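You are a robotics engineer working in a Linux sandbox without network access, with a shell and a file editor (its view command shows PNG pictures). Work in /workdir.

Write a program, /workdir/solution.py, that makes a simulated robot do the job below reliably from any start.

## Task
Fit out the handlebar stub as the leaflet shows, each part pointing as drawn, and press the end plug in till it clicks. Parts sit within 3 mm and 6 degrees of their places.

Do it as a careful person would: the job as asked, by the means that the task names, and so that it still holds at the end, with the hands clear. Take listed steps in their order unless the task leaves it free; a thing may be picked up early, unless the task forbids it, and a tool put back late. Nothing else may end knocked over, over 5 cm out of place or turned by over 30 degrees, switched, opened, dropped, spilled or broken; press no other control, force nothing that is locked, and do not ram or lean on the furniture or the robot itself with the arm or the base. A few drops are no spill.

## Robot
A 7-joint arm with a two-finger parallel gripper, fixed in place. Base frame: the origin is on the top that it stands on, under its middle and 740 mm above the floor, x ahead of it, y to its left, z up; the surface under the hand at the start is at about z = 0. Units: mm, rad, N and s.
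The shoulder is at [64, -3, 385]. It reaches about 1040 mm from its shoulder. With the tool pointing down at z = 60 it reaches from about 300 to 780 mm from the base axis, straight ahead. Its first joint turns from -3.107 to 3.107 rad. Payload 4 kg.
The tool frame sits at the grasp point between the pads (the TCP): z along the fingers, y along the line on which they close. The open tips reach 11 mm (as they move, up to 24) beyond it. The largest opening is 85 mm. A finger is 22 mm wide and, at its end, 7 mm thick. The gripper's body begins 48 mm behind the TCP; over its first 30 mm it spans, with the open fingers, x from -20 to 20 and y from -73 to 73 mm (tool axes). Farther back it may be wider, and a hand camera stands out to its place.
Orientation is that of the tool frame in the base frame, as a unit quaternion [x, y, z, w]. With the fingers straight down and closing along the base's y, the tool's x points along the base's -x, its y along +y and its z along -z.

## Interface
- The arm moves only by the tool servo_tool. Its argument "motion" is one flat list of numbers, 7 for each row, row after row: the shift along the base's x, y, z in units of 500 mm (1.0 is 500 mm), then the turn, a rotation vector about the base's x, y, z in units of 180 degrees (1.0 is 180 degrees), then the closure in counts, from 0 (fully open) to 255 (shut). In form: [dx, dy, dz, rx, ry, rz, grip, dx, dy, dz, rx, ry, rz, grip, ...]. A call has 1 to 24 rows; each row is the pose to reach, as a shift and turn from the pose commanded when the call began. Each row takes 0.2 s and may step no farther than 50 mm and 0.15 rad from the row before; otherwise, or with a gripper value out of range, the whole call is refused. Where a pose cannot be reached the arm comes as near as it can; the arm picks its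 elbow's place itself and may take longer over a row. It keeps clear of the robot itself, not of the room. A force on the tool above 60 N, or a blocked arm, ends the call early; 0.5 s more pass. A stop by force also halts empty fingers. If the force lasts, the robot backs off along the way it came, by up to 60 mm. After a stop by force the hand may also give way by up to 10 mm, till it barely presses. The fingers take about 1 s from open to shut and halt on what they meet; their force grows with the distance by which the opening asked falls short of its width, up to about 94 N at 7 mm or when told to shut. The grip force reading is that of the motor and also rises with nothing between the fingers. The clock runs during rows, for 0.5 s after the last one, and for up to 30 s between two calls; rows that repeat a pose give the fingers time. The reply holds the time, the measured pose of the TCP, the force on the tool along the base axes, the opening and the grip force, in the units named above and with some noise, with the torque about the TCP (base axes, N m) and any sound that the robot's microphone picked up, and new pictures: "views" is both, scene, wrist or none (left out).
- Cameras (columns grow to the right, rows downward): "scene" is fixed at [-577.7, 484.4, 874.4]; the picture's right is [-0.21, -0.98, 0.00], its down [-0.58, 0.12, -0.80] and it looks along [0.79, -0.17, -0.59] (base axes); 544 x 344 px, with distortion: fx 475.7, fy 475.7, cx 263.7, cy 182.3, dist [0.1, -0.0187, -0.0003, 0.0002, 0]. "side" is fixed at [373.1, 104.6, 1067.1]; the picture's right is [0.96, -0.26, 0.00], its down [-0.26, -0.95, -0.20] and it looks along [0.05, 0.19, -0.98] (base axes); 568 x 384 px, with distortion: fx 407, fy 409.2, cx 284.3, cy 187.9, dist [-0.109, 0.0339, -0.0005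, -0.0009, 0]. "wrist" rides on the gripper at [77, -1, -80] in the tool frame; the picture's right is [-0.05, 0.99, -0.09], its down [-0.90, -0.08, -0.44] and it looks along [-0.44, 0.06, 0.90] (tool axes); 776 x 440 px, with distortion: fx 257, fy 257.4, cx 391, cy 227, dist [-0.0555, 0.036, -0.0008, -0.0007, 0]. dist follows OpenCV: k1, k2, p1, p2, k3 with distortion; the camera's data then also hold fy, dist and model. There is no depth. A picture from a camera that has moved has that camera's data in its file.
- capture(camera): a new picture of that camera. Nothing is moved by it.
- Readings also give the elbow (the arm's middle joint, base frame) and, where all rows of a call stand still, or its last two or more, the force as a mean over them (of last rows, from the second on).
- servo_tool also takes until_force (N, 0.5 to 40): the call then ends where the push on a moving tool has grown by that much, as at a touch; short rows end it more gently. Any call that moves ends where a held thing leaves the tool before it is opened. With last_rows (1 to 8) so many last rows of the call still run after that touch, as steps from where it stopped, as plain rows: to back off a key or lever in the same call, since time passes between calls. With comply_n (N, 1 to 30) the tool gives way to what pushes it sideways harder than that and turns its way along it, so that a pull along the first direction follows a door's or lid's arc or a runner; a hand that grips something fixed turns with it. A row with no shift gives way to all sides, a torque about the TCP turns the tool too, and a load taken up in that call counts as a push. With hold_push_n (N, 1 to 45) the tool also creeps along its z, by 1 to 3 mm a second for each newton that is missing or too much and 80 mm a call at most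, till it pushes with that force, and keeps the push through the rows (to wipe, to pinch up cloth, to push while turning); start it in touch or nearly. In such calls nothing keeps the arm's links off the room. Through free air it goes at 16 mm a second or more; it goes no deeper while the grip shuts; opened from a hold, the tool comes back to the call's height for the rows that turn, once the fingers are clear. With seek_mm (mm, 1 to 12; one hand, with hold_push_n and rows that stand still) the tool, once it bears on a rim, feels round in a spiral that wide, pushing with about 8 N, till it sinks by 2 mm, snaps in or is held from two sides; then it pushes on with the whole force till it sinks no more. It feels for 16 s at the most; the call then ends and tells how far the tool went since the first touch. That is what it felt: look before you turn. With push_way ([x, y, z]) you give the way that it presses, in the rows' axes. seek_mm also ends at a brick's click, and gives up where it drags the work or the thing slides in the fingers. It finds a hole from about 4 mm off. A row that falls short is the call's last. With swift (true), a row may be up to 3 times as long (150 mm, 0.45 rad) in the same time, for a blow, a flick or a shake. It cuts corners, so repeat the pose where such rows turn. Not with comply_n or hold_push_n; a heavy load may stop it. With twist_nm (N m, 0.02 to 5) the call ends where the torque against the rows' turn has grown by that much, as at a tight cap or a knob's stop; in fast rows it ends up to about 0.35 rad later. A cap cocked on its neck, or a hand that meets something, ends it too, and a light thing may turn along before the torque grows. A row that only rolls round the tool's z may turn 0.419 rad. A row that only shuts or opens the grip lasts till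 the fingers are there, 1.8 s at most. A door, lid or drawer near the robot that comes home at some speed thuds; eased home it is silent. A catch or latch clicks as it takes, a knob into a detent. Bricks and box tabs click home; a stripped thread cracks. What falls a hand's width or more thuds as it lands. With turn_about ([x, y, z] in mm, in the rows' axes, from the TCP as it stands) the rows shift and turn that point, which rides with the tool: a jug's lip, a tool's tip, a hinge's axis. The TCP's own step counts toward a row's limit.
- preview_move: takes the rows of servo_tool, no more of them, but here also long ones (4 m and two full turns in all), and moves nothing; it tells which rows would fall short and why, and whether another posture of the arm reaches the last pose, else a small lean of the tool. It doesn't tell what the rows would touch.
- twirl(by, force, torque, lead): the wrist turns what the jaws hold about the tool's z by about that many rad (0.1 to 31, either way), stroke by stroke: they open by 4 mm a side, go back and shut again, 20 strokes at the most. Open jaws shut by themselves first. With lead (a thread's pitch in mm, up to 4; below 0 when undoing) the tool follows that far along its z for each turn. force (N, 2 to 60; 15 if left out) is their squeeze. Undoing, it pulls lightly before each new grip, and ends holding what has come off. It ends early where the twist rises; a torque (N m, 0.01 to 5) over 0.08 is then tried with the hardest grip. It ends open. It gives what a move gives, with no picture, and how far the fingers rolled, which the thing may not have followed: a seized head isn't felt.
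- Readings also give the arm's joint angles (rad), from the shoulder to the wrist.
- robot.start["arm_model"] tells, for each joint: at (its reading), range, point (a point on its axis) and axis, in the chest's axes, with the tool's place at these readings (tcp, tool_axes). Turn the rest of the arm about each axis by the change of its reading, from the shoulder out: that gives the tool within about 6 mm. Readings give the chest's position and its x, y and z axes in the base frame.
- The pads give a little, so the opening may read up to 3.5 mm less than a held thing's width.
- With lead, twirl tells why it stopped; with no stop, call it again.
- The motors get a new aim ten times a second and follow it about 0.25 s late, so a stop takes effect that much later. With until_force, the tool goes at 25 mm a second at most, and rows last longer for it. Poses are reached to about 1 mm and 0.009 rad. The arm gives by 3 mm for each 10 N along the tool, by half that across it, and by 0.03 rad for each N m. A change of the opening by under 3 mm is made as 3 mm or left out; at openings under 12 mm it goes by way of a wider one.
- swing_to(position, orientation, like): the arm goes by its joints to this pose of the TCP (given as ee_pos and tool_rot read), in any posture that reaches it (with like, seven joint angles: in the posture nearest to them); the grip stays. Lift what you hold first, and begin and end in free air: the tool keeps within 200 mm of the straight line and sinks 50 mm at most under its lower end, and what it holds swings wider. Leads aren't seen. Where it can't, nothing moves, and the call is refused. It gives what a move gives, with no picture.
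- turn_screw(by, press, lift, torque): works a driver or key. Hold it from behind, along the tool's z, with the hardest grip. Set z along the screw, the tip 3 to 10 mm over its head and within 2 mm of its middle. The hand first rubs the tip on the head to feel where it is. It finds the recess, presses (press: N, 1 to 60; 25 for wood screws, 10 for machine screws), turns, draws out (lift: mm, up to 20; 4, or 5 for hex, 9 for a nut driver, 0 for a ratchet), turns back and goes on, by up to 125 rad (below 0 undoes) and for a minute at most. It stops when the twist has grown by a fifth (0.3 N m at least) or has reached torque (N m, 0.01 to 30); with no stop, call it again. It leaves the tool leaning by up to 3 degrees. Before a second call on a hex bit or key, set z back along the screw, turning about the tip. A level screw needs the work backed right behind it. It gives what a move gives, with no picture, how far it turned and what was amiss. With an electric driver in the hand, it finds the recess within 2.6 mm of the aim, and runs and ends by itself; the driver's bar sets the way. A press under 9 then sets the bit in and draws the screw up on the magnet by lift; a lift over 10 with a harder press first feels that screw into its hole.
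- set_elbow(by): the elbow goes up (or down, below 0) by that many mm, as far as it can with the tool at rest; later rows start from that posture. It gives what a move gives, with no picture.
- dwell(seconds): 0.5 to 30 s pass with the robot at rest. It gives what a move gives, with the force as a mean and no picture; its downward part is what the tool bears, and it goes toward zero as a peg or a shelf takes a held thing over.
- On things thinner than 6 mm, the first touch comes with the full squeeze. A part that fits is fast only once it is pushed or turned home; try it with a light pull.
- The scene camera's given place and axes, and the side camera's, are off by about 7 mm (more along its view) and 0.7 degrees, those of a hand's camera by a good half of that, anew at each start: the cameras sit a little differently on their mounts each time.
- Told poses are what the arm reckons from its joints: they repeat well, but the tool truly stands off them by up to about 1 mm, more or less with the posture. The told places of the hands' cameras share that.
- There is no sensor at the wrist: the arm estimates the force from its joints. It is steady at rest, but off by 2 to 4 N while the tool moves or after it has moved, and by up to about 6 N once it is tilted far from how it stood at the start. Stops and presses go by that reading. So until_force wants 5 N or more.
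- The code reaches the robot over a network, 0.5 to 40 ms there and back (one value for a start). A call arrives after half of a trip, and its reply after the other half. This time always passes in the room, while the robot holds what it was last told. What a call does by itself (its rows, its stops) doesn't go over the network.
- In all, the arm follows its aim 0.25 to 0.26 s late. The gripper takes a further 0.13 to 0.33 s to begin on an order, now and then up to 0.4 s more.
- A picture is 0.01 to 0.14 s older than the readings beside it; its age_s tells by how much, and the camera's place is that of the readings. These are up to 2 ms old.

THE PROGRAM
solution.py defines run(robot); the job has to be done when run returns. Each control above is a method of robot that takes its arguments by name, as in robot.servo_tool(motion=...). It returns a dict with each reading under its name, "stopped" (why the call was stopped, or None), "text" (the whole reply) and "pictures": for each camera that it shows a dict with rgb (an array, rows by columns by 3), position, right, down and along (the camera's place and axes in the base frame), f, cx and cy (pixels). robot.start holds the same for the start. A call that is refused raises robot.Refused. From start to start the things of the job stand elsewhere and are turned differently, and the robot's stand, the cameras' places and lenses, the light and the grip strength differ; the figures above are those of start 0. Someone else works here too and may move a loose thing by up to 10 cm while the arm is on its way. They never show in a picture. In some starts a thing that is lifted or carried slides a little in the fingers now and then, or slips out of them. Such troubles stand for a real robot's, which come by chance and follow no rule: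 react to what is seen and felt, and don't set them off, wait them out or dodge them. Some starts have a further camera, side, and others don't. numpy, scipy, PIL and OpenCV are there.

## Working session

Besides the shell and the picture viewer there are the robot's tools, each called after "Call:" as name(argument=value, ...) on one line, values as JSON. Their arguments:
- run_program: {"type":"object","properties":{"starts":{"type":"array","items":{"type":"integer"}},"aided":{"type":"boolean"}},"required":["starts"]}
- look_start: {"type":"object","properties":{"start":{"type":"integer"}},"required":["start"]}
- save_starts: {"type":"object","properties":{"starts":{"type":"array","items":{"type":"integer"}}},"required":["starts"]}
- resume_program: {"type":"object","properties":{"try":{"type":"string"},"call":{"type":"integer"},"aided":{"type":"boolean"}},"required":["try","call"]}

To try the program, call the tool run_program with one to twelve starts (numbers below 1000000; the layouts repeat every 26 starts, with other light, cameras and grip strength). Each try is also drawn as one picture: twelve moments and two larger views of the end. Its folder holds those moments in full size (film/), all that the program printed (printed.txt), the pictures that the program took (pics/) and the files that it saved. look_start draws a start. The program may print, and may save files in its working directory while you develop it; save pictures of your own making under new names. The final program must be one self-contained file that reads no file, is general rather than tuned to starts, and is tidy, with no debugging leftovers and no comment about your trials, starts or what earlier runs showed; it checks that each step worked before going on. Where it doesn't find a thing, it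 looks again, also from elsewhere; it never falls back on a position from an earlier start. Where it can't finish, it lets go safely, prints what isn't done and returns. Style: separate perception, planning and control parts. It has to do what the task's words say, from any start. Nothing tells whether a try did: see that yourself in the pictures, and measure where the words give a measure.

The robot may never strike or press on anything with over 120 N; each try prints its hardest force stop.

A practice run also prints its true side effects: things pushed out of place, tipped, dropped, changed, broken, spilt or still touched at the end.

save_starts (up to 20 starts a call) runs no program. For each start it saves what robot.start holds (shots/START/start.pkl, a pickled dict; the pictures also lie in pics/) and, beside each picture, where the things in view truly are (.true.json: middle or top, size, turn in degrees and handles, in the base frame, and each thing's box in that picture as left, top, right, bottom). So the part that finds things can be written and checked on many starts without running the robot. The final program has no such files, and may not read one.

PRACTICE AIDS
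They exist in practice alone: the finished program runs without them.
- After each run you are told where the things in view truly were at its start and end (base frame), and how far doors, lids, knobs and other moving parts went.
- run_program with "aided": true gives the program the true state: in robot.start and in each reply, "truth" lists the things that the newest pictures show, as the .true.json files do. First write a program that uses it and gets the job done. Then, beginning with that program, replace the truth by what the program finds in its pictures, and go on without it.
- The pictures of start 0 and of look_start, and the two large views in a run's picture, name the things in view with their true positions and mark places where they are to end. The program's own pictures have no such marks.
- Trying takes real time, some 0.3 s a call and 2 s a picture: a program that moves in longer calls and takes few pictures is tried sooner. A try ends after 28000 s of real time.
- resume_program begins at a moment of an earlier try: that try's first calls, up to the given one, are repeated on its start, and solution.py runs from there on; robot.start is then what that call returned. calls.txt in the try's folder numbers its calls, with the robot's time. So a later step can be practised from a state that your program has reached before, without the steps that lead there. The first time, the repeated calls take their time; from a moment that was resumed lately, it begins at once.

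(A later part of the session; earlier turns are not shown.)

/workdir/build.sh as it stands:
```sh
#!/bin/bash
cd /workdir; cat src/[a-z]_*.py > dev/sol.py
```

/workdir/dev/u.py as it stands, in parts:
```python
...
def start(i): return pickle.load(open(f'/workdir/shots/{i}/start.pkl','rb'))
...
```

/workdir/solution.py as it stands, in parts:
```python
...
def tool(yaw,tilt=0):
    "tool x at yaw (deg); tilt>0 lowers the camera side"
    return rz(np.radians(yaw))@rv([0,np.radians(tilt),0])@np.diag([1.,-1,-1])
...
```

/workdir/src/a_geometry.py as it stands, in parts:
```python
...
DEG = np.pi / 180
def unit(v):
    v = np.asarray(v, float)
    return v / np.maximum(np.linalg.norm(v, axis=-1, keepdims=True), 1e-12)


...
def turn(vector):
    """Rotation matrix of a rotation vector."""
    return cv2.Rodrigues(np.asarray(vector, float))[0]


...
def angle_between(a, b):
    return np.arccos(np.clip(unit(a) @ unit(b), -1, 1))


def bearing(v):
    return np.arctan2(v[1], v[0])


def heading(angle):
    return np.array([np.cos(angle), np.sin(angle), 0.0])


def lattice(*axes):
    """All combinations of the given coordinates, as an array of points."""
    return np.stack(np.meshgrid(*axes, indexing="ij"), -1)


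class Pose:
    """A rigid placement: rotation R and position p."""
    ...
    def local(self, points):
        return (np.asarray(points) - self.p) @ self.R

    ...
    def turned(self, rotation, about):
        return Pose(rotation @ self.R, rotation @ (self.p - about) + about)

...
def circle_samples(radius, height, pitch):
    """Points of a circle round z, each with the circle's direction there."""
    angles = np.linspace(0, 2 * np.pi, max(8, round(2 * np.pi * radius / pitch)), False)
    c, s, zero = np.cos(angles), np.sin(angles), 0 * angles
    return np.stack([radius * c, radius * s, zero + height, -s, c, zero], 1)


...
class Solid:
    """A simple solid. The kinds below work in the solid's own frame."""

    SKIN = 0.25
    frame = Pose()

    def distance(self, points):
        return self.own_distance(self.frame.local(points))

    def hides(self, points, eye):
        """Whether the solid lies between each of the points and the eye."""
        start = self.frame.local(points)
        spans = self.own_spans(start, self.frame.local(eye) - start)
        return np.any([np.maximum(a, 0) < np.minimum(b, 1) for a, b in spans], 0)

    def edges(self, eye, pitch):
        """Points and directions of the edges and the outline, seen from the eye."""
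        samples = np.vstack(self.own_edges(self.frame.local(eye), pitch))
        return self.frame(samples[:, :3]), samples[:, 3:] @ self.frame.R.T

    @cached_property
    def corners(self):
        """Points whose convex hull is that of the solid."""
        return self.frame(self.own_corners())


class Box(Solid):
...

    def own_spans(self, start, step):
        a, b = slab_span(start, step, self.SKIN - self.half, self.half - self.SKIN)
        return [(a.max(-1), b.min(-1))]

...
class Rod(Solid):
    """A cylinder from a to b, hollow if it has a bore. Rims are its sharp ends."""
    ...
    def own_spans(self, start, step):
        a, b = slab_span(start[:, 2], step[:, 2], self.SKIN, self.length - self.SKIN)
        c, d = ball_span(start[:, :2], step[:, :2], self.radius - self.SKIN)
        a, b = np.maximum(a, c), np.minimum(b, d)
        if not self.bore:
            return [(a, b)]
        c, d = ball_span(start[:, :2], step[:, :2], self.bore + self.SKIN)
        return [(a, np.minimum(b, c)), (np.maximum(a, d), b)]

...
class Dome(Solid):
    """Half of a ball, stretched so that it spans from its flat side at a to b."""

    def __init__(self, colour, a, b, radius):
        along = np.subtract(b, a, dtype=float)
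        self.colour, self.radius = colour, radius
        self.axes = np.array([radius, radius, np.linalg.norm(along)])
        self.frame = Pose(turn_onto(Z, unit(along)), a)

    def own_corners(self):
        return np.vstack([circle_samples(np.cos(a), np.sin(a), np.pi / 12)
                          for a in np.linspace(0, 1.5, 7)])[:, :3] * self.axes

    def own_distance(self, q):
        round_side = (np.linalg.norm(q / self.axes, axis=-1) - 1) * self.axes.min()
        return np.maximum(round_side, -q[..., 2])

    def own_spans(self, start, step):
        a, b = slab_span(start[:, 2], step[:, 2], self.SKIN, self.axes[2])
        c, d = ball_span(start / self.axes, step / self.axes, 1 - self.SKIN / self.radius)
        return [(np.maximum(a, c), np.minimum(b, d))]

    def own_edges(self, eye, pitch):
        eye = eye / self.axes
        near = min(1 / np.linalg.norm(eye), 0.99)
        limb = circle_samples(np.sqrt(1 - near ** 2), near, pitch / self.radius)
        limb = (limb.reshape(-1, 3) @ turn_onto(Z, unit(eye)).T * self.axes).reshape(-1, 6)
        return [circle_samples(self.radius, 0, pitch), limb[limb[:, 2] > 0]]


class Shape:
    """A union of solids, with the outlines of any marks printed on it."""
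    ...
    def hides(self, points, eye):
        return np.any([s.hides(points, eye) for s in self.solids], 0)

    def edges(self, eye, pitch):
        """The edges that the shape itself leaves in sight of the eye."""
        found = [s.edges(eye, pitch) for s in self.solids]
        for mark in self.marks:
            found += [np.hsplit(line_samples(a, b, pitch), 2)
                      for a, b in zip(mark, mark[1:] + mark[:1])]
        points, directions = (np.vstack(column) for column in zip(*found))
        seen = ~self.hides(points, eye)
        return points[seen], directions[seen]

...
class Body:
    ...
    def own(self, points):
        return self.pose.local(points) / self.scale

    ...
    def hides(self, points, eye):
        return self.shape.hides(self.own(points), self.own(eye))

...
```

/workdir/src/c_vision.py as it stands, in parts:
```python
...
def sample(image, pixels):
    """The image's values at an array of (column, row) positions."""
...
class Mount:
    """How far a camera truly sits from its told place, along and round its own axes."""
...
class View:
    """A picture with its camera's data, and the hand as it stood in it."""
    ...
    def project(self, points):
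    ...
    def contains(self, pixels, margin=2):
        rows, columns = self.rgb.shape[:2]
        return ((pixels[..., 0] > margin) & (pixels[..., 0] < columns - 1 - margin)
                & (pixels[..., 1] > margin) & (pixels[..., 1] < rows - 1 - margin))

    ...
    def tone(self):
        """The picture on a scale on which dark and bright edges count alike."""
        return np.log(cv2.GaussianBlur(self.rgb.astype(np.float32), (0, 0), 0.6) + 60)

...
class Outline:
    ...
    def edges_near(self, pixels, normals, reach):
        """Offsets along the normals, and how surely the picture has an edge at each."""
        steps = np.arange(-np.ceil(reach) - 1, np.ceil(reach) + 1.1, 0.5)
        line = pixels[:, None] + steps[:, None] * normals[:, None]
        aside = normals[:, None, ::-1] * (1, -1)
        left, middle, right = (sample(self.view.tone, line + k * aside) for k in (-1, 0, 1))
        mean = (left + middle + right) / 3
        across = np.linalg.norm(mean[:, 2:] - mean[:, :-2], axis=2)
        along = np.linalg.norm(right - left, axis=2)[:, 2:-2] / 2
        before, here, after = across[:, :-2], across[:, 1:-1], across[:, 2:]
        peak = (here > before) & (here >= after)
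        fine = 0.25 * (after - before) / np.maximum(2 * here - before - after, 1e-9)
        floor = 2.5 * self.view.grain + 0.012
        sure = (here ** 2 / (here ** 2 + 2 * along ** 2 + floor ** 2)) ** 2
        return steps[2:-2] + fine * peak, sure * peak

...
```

View /workdir/v/a.jpg

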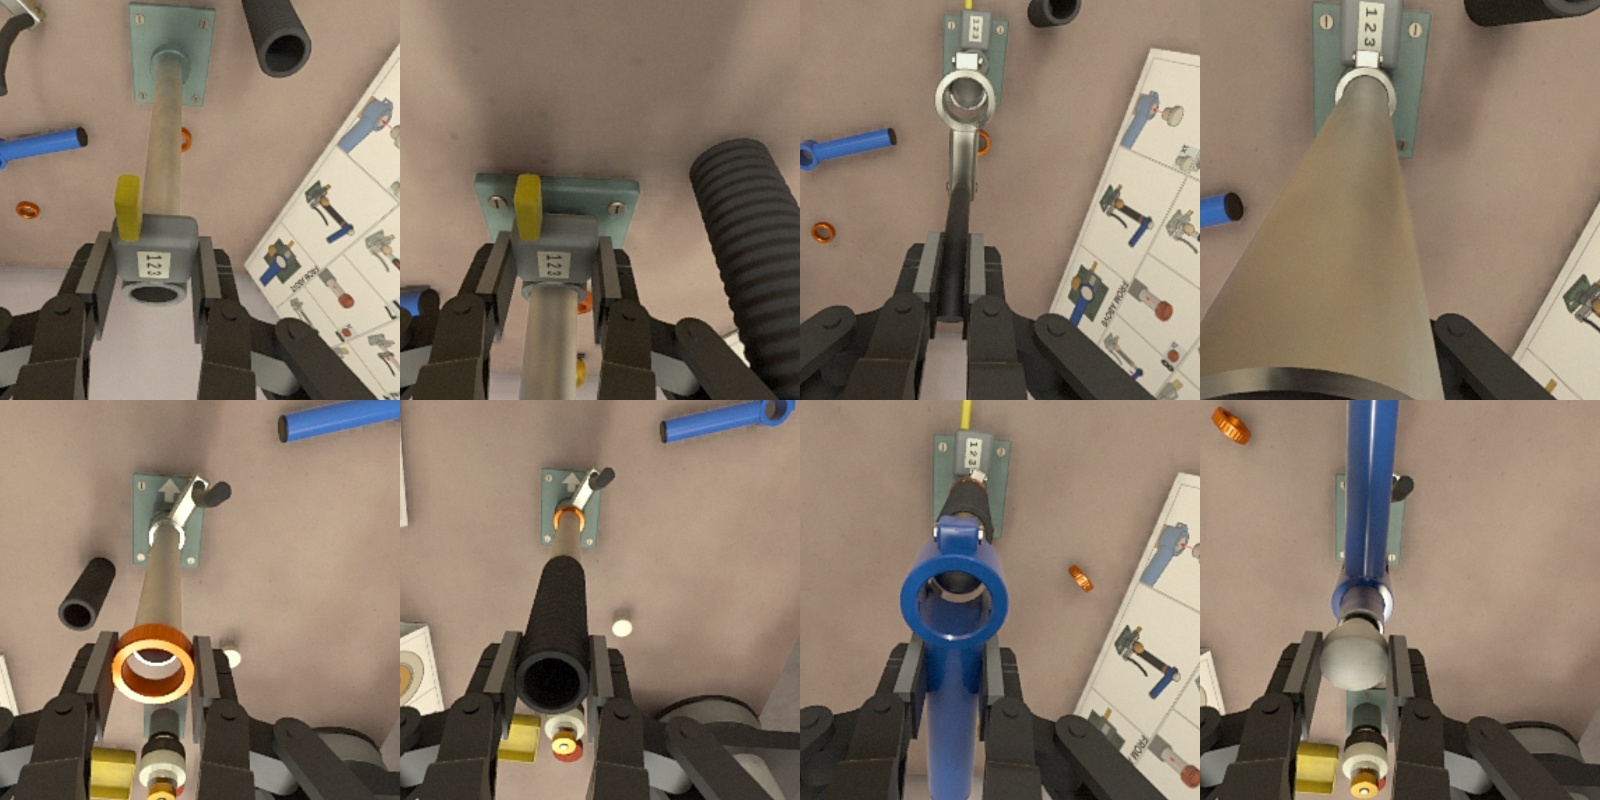

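```bash
cd /workdir/src; cat > b_models.py <<'E'


# =============================================================================
# Models of the parts, the stub and the hand
# =============================================================================

BORE = 11.45
TUBE_RADIUS = 11.1
TUBE_TOP = 204.0
COLLAR_TOP = 22.0


def sleeve(colour, radius, height):
    """A bored round body, as its chamfered edges show it."""
    return Rod(colour, (0, 0, 0.4), (0, 0, height - 0.4), radius, BORE)


def mark(height, *corners):
    return [(x, y, height) for x, y in corners]


STUB = Shape(
    Box("teal", (-44.8, 44.8), (-34.8, 34.8), (0.3, 7.5)),
    Rod("teal", (0, 0, 7.5), (0, 0, COLLAR_TOP - 0.5), 17),
    Rod("steel", (0, 0, COLLAR_TOP), (0, 0, 186), TUBE_RADIUS, rims=(0,)),
    Rod("steel", (0, 0, 185), (0, 0, TUBE_TOP), TUBE_RADIUS, 9.2, rims=(1,)),
    marks=[mark(8, (21.6, -5.1), (31, -5.1), (31, -12.3), (44.5, 0), (31, 12.3),
                (31, 5.1), (21.6, 5.1))])


@dataclass(frozen=True, eq=False)
class Kind:
    """A kind of part. Its frame has z along the bore and, once it is fitted as the
    leaflet draws it, x along the arrow on the stub's foot."""

    name: str
    shape: Shape
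    height: float
    pinches: tuple = ()
    round: bool = False
    soft: bool = False


BLADE = [(50.1, 0, 14.5), (45.2, 0, 35.4), (46.1, 0, 60.1), (53.1, 0, 90.6), (60.1, 0, 102.6)]

SHIFTER = Kind("gear shifter", Shape(
    sleeve("grey", 15.6, 14),
    Box("grey", (-48.6, -14.6), (-15.1, 15.1), (0.8, 13.5)),
    Box("yellow", (-71.4, -48.6), (-11.7, -5.2), (2.9, 13.1)),
    marks=[mark(14, (-44.4, -6.1), (-22, -6.1), (-22, 6.1), (-44.4, 6.1))]), 14)
LEVER = Kind("brake lever", Shape(
    sleeve("steel", 15.7, 16),
    Box("steel", (-22.7, -15), (-5.6, 5.6), (2.4, 13.4)),
    Box("steel", (15, 58), (-6.4, 6.4), (0.8, 15.2)),
    *[Rod("black", a, b, 5, rims=()) for a, b in zip(BLADE[:3], BLADE[1:4])],
    Rod("black", BLADE[3], BLADE[4], 5, rims=(1,))), 16)
BELL = Kind("bell", Shape(
    sleeve("black", 15, 12),
    Box("black", (-5.8, 5.8), (-22.1, -14), (0.6, 4)),
    Box("black", (-5.8, 5.8), (-22.1, -19), (4, 25.4)),
    Rod("brass", (0, -22.1, 21.4), (0, -27.8, 21.4), 17.6, rims=(0,)),
    Dome("brass", (0, -27.3, 21.4), (0, -40.8, 21.4), 17.6)), 12)
RING = Kind("lock ring", Shape(sleeve("orange", 16, 10)), 10, round=True)
GRIP = Kind("rubber grip", Shape(sleeve("black", 15.5, 96)), 96, round=True, soft=True)
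BAR_END = Kind("bar end", Shape(
    sleeve("blue", 16.5, 24),
    Box("blue", (-23, -15.5), (-5.7, 5.7), (6.2, 17.8)),
    Rod("blue", (13, 0, 12), (114.1, 0, 12), 11.1, rims=(1,))), 24)
PLUG = Kind("end plug", Shape(
    Rod("white", (0, 0, 0.3), (0, 0, 7.8), 14),
    Rod("white", (0, 0, -14), (0, 0, 0.3), 8.3, rims=(0,))), 9, round=True)

LEAFLET_ORDER = (SHIFTER, LEVER, BELL, RING, GRIP, RING, BAR_END, PLUG)

OPENINGS, COUNTS = (0, 13.1, 31.1, 52.4, 69.5, 85.2), (255, 215, 160, 100, 50, 0)
PAD_WIDTH, PAD_LENGTH = 22, 37.5


def finger_reach(opening):
    """How far the finger tips stand beyond the TCP: they swing on links."""
    return 24 - 57.15 + np.sqrt(57.15 ** 2 - (opening / 2 - 6.2) ** 2)


def link(a, b, width, thickness):
    """A bar of a finger's linkage between two (y, z) places of the tool frame."""
    a, b = np.array([0, *a]), np.array([0, *b])
    slant = turn(X * np.arctan2(a[1] - b[1], b[2] - a[2]))
    return Box("black", (-width / 2, width / 2), (-thickness / 2, thickness / 2),
               (-4, np.linalg.norm(b - a) + 4), Pose(slant, a))


def finger_solids(opening):
    tip, y = finger_reach(opening), opening / 2
    knee = np.interp(opening, (13, 85), (56, 63)), np.interp(opening, (13, 85), (-63, -84))
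    solids = []
    for side in (-1, 1):
        solids += [
            Box("black", (-11, 11), (side * y, side * (y + 7)), (tip - PAD_LENGTH, tip)),
            Box("black", (-7.5, 7.5), (side * (y + 6), side * (y + 13)), (tip - 42, tip - 4.5)),
            link((side * (y + 7.5), tip - 45), (side * (y + 24), tip - 48), 27, 13),
            link((side * (y + 7), tip - 45), (side * 12.7, -76), 37, 12),
            link((side * (y + 25), tip - 48), (side * knee[0], knee[1]), 39, 12),
            link((side * 30, -84), (side * knee[0], knee[1]), 20, 20)]
    return solids


def wrist_solids(camera):
    """What the hand has behind its fingers, given the camera's pose in the tool frame."""
    return [Box("black", (-16, 16), (-24, 24), (-70, -48)),
            Box("black", (-18, 18), (-42, 42), (-100, -66)),
            Rod("black", (0, 0, -97), (0, 0, -250), 39),
            Rod("white", (0, 0, -245), (0, 0, -350), 52),
            Box("black", (-55, -33), (-18, 18), (-116, -79)),
            Box("white", (30, 77), (-47, 47), (-162, -136)),
            Box("black", (-13, 13), (-13, 13), (-27, -1), camera),
            Rod("black", (35, 0, -117), camera((0, 0, -18)), 7)]
E
python3 - <<'E'
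import re
s=open('a_geometry.py').read()
s=s.replace("        return [circle_samples(self.radius, 0, pitch), limb[limb[:, 2] > 0]]","        return [limb[limb[:, 2] > 0]]")
s=s.replace('"""Half of a ball, stretched so that it spans from its flat side at a to b."""','"""Half of a ball that caps a rod at a, stretched so that it ends at b."""')
open('a_geometry.py','w').write(s)
s=open('c_vision.py').read()
s=s.replace('''        """The picture on a scale on which dark and bright edges count alike."""
        return np.log(cv2.GaussianBlur(self.rgb.astype(np.float32), (0, 0), 0.6) + 60)''','''        return cv2.GaussianBlur(self.rgb.astype(np.float32), (0, 0), 0.6)''')
s=s.replace("floor = 2.5 * self.view.grain + 0.012","floor = 1.8 * self.view.grain + 0.5 + 0.03 * mean[:, 2:-2].mean(2)")
open('c_vision.py','w').write(s)
E
cat > d_find.py <<'E'


def spot_stub_feet(views):
    """Places where a teal plate stands out from a warmer top, the likeliest first."""
    pitch = 6.0
    span = np.arange(-840, 841, pitch)
    places = lattice(span, span, [3.0])[:, :, 0]
    offsets = lattice(*[np.arange(-15, 16) * pitch] * 2)
    radius = np.linalg.norm(offsets, axis=2)
    sector = np.floor(np.arctan2(offsets[..., 1], offsets[..., 0]) / (np.pi / 3)) % 6
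    masks = [radius < 38] + [(radius > 64) & (radius < 90) & (sector == k) for k in range(6)]
    total, count = 0, 0.3
    for view in views:
        pixels = view.project(places)
        red, green, blue = np.moveaxis(np.log(sample(view.tone, pixels) + 8), 2, 0)
        teal = np.minimum(green - red, 0.6 * green + 0.4 * blue - red)
        means = [cv2.filter2D(teal, -1, (m / m.sum()).astype(np.float32)) for m in masks]
        seen = view.contains(pixels, 8)
        total += seen * np.clip(means[0] - np.sort(means[1:], 0)[-2], -0.02, 0.25)
        count += seen
    score = total / count * (np.abs(np.linalg.norm(places, axis=2) - 540) < 280)
    peaks = (score == ndimage.maximum_filter(score, 25)) & (score > 0.03)
    return places[peaks][np.argsort(-score[peaks])], -np.sort(-score[peaks])
E
cd ..; ./build.sh; cd dev; cat > t1.py <<'E'
from u import *
from sol import *
np.set_printoptions(suppress=True,linewidth=200)
for i in range(40):
    s=start(i); out=''
    for cams in (('scene','wrist'),('scene','wrist','side')):
        V=[View(s['pictures'][c],Mount()) for c in cams]
        p,sc=spot_stub_feet(V)
        out+=' | '+' '.join(f'({a[0]:.0f},{a[1]:.0f}):{b:.2f}' for a,b in zip(p[:2],sc))
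    print(i,out)
E
python3 t1.py
```

```text
0  | (612,240):0.22 (618,240):0.22 | (636,240):0.22 (372,324):0.22
1  | (522,228):0.22 (522,234):0.22 | (528,240):0.23 (528,234):0.23
2  | (390,300):0.22 (396,294):0.22 | (396,294):0.23 (396,300):0.23
3  | (444,252):0.22 (450,246):0.22 | (444,252):0.23 (456,258):0.23
4  | (444,282):0.22 (444,276):0.22 | (444,276):0.23 (498,144):0.18
5  | (342,270):0.22 (342,264):0.22 | (342,258):0.21 (54,258):0.14
6  | (444,180):0.22 (444,174):0.22 | (462,186):0.22 (192,204):0.18
7  | (282,-276):0.22 (282,-282):0.22 | (282,-288):0.23 (282,-282):0.23
8  | (450,264):0.22 (450,270):0.22 | (468,282):0.19 (-486,294):0.16
9  | (480,186):0.22 (474,180):0.22 | (480,186):0.22 (516,306):0.18
10  | (690,336):0.17 (384,294):0.12 | (126,270):0.18 (696,330):0.17
11  | (390,-180):0.22 (396,-204):0.22 | (378,-198):0.23 (384,-186):0.23
12  | (396,486):0.22 (402,498):0.22 | (408,498):0.22 (192,276):0.17
13  | (186,552):0.22 (192,546):0.22 | (198,546):0.22 (264,408):0.16
14  | (456,222):0.21 (540,-18):0.17 | (456,210):0.21 (546,-24):0.16
15  | (474,-138):0.22 (480,-138):0.22 | (480,-144):0.23 (480,-138):0.23
16  | (180,510):0.21 (594,96):0.13 | (186,516):0.21 (306,390):0.13
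17  | (498,252):0.20 (618,186):0.12 | (510,246):0.19 (240,252):0.14
18  | (444,252):0.22 (774,240):0.21 | (450,252):0.20 (780,234):0.17
19  | (474,264):0.17 (324,276):0.11 | (480,264):0.17 (330,288):0.12
20  | (474,-84):0.22 (474,-90):0.22 | (480,-96):0.23 (480,-90):0.23
21  | (384,504):0.22 (396,510):0.22 | (402,522):0.22 (204,462):0.15
22  | (492,198):0.22 (492,192):0.22 | (498,192):0.23 (498,198):0.23
23  | (408,264):0.22 (414,282):0.22 | (420,282):0.23 (420,300):0.23
24  | (498,198):0.22 (498,204):0.22 | (504,198):0.23 (510,198):0.23
25  | (312,294):0.22 (318,282):0.22 | (318,288):0.23 (324,282):0.23
26  | (366,300):0.22 (360,312):0.22 | (360,312):0.23 (366,306):0.23
27  | (534,222):0.20 (624,90):0.13 | (528,234):0.19 (612,108):0.14
28  | (396,300):0.21 (534,144):0.21 | (396,300):0.22 (528,144):0.19
29  | (456,264):0.22 (450,270):0.22 | (462,258):0.23 (612,66):0.19
30  | (456,288):0.18 (162,276):0.15 | (462,288):0.19 (498,150):0.14
31  | (330,270):0.22 (330,276):0.22 | (342,258):0.23 (342,264):0.23
32  | (444,186):0.22 (444,180):0.22 | (438,192):0.23 (444,180):0.23
33  | (282,-294):0.20 (378,-78):0.10 | (282,-294):0.21 (378,-78):0.11
34  | (330,378):0.22 (336,354):0.22 | (456,264):0.23 (462,276):0.23
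35  | (480,186):0.22 (480,192):0.22 | (480,186):0.22 (210,174):0.18
36  | (396,306):0.22 (690,318):0.19 | (396,306):0.21 (684,318):0.18
37  | (390,-186):0.22 (396,-192):0.22 | (384,-186):0.22 (228,-162):0.20
38  | (390,474):0.22 (390,480):0.22 | (414,474):0.23 (408,498):0.23
39  | (294,408):0.14 (198,564):0.14 | (294,408):0.17 (198,564):0.17
```

```bash
cd /workdir/src; python3 - <<'E'
s=open('a_geometry.py').read()
s=s.replace('''    SKIN = 0.25
''','')
s=s.replace('''    def hides(self, points, eye):
        """Whether the solid lies between each of the points and the eye."""
        start = self.frame.local(points)
        spans = self.own_spans(start, self.frame.local(eye) - start)''','''    def hides(self, points, eye, swell):
        """Whether the solid, swollen by so much, lies between each point and the eye."""
        start = self.frame.local(points)
        spans = self.own_spans(start, self.frame.local(eye) - start, swell)''')
s=s.replace("def own_spans(self, start, step):","def own_spans(self, start, step, swell):")
s=s.replace("self.SKIN - self.half, self.half - self.SKIN","-self.half - swell, self.half + swell")
s=s.replace("self.SKIN, self.length - self.SKIN","-swell, self.length + swell").replace("self.radius - self.SKIN","self.radius + swell").replace("self.bore + self.SKIN","self.bore - swell")
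s=s.replace("self.SKIN, self.axes[2]","-swell, self.axes[2] + swell").replace("1 - self.SKIN / self.radius","1 + swell / self.radius")
s=s.replace('''    def hides(self, points, eye):
        return np.any([s.hides(points, eye) for s in self.solids], 0)''','''    def hides(self, points, eye, swell):
        return np.any([s.hides(points, eye, swell) for s in self.solids], 0)''')
s=s.replace("seen = ~self.hides(points, eye)","seen = ~self.hides(points, eye, -0.25)")
s=s.replace("return self.shape.hides(self.own(points), self.own(eye))","return self.shape.hides(self.own(points), self.own(eye), 0.8)")
open('a_geometry.py','w').write(s)
s=open('d_find.py').read()
s=s.replace("teal = np.minimum(green - red, 0.6 * green + 0.4 * blue - red)","teal = np.clip(green - red - 2 * np.maximum(blue - green - 0.2, 0), -0.3, 0.4)")
s=s.replace("np.clip(means[0] - np.sort(means[1:], 0)[-2], -0.02, 0.25)","np.tanh(np.maximum(means[0] - np.sort(means[1:], 0)[-2], 0) / 0.2)").replace("score > 0.03","score > 0.12")
open('d_find.py','w').write(s)
E
cat > h_plan.py <<'E'


# =============================================================================
# Planning
# =============================================================================

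def tool_turn(yaw, lean=0.0):
    """The tool pointing down with its camera toward yaw; a lean lowers the camera."""
    return turn(Z * yaw) @ turn(Y * lean) @ np.diag([1.0, -1.0, -1.0])


class Kinematics:
    """The arm's postures with the elbow up."""

    def __init__(self, start):
        model = start["arm_model"]
        chest = Pose(np.transpose(start["chest axes"]), start["chest position"])
        self.known = np.array(model["at"])
        self.limits = np.array(model["range"])
        self.pivots, self.axes = chest(model["point"]), unit(model["axis"]) @ chest.R.T
        self.tool = Pose(Rotation.from_quat(start["tool_rot"]).as_matrix(), chest(model["tcp"]))
        self.stretched, pivots, axes = self.forward(np.zeros(7))
        self.senses = np.sign(axes[:, 1] + axes[:, 2])
        self.shoulder = np.append(pivots[0, :2], pivots[1, 2])
        self.sideways = pivots[5, 1] - pivots[0, 1]
        self.upper, self.fore, self.hand = np.diff([*pivots[1::2, 2], self.stretched.p[2]])

    def forward(self, joints):
        """The tool's pose, and each joint's pivot and axis."""
        moved, pivots, axes = Pose(), [], []
        for pivot, axis, angle in zip(self.pivots, self.axes, joints - self.known):
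            pivots.append(moved(pivot))
            axes.append(moved.R @ axis)
            moved = moved @ Pose().turned(turn(axis * angle), pivot)
        return moved @ self.tool, np.array(pivots), np.array(axes)

    def posture(self, tool):
        """Joint angles for the tool's pose, or None if it isn't well within reach."""
        wrist = tool((0, 0, -self.hand)) - self.shoulder
        radius = np.hypot(wrist[0], wrist[1])
        if radius < 130:
            return None
        out = np.sqrt(radius ** 2 - self.sideways ** 2)
        span = np.hypot(out, wrist[2])
        if span > self.upper + self.fore - 14:
            return None
        waist = bearing(wrist) - np.arcsin(self.sideways / radius)
        elbow = np.arccos((span ** 2 - self.upper ** 2 - self.fore ** 2)
                          / (2 * self.upper * self.fore))
        lift = np.arctan2(out, wrist[2]) - np.arctan2(
            self.fore * np.sin(elbow), self.upper + self.fore * np.cos(elbow))
        rest = (turn(Z * waist) @ turn(Y * (lift + elbow))).T @ tool.R @ self.stretched.R.T
        joints = self.senses * [waist, lift, 0, elbow, np.arctan2(rest[1, 2], rest[0, 2]),
                                angle_between(rest[:, 2], Z), np.arctan2(rest[2, 1], -rest[2, 0])]
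        room = np.minimum(joints - self.limits[:, 0], self.limits[:, 1] - joints)
        return joints if room.min() > 0.1 and abs(joints[5]) > 0.2 else None
E
cat > m_control.py <<'E'


# =============================================================================
# Control
# =============================================================================

class Setback(Exception):
    """A step didn't work; it may be tried again."""


class Arm:
    """Moves the arm and the fingers, and takes the pictures."""

    def __init__(self, robot):
        self.robot, self.reading = robot, robot.start
        self.aim, self.asked_opening = self.pose, self.opening
        self.mount = Mount()
        self.sounds = []

    @property
    def pose(self):
        return Pose(Rotation.from_quat(self.reading["tool_rot"]).as_matrix(),
                    self.reading["ee_pos"])

    @property
    def opening(self):
        return self.reading["grip_width"]

    def swing(self, tool, joints):
        self.reading = self.robot.swing_to(position=tool.p.tolist(), orientation=Rotation.from_matrix(tool.R).as_quat().tolist(), like=joints.tolist())
        self.aim = tool
E
cd ..; ./build.sh; cp dev/sol.py solution.py; cat >> solution.py <<'E'
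import pickle
def run(robot):
    arm=Arm(robot); kin=Kinematics(robot.start)
    V=[View(p,Mount()) for p in robot.start['pictures'].values()]
    p,sc=spot_stub_feet(V); c=p[0]; b=bearing(c-kin.shoulder)
    sg=np.sign(robot.start['joint angles'][6]); log=[robot.start]
    for a,rad,z,lean in [(a,160,345,-10) for a in (150,90,30,-30,-90,-150)]+[(a,15,265,0) for a in (-120,0,120)]:
        yaw=b+sg*a*DEG
        for r in np.arange(rad,-50,-15):
            t=Pose(tool_turn(yaw,lean*DEG),c+r*heading(yaw)+Z*z); q=kin.posture(t)
            if q is not None: break
        else: print('none',a); continue
        try: arm.swing(t,q)
        except robot.Refused as e: print('ref',a,e); continue
        r=dict(arm.reading); r['pictures']=robot.capture(camera='wrist')['pictures']; log.append(r)
        if r['stopped'] or np.abs(q-r['joint angles']).max()>0.25: print(a,r['stopped'],q.round(2),r['joint angles'])
    pickle.dump(log,open('log.pkl','wb'))
E
cd dev; python3 t1.py | cut -c1-45 | paste - - -
```

```text
0  | (366,324):0.73 (72,300):0.59 | (372,324)	1  | (534,240):0.75 (258,222):0.56 | (540,240	2  | (390,300):0.65 (150,300):0.29 | (390,306
3  | (450,258):0.69 (210,228):0.22 | (450,258	4  | (450,276):0.68 (192,240):0.54 | (450,270	5  | (342,258):0.60 (54,258):0.31 | (342,258)
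6  | (450,174):0.72 (192,192):0.58 | (456,180	7  | (282,-282):0.75 (342,162):0.37 | (282,-2	8  | (456,270):0.76 (564,114):0.35 | (462,276
9  | (480,186):0.65 (216,168):0.54 | (480,186	10  | (390,300):0.39 (222,-504):0.18 | (126,2	11  | (384,-192):0.75 (504,-408):0.35 | (378,
12  | (396,492):0.77 (198,288):0.71 | (402,49	13  | (192,552):0.63 (0,360):0.34 | (192,546)	14  | (456,216):0.74 (720,234):0.35 | (456,21
15  | (474,-126):0.66 (258,84):0.42 | (480,-1	16  | (180,510):0.69 (594,96):0.50 | (180,510	17  | (504,252):0.69 (222,252):0.52 | (516,25
18  | (444,252):0.67 (180,234):0.35 | (450,25	19  | (474,264):0.50 (204,240):0.34 | (480,26	20  | (480,-90):0.77 (264,84):0.61 | (486,-90
21  | (384,516):0.72 (180,318):0.44 | (396,52	22  | (498,186):0.76 (210,204):0.30 | (504,19	23  | (420,276):0.77 (138,252):0.61 | (426,28
24  | (498,198):0.70 (222,216):0.40 | (504,19	25  | (324,288):0.69 (126,648):0.24 | (324,28	26  | (372,312):0.74 (96,270):0.47 | (372,318
27  | (528,222):0.64 (240,228):0.44 | (534,22	28  | (396,300):0.71 (588,264):0.33 | (396,30	29  | (456,264):0.62 (186,264):0.34 | (456,25
30  | (456,288):0.64 (162,264):0.56 | (456,28	31  | (336,276):0.78 (54,264):0.58 | (342,264	32  | (456,192):0.78 (180,204):0.56 | (456,18
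33  | (282,-294):0.63 (102,-414):0.21 | (282,	34  | (462,270):0.77 (174,258):0.52 | (468,27	35  | (486,186):0.70 (672,-6):0.31 | (492,180
36  | (390,306):0.69 (108,270):0.40 | (396,30	37  | (390,-186):0.58 (-192,-462):0.32 | (384	38  | (408,480):0.75 (198,282):0.51 | (414,48
39  | (198,558):0.51 (-12,360):0.50 | (198,55		
```

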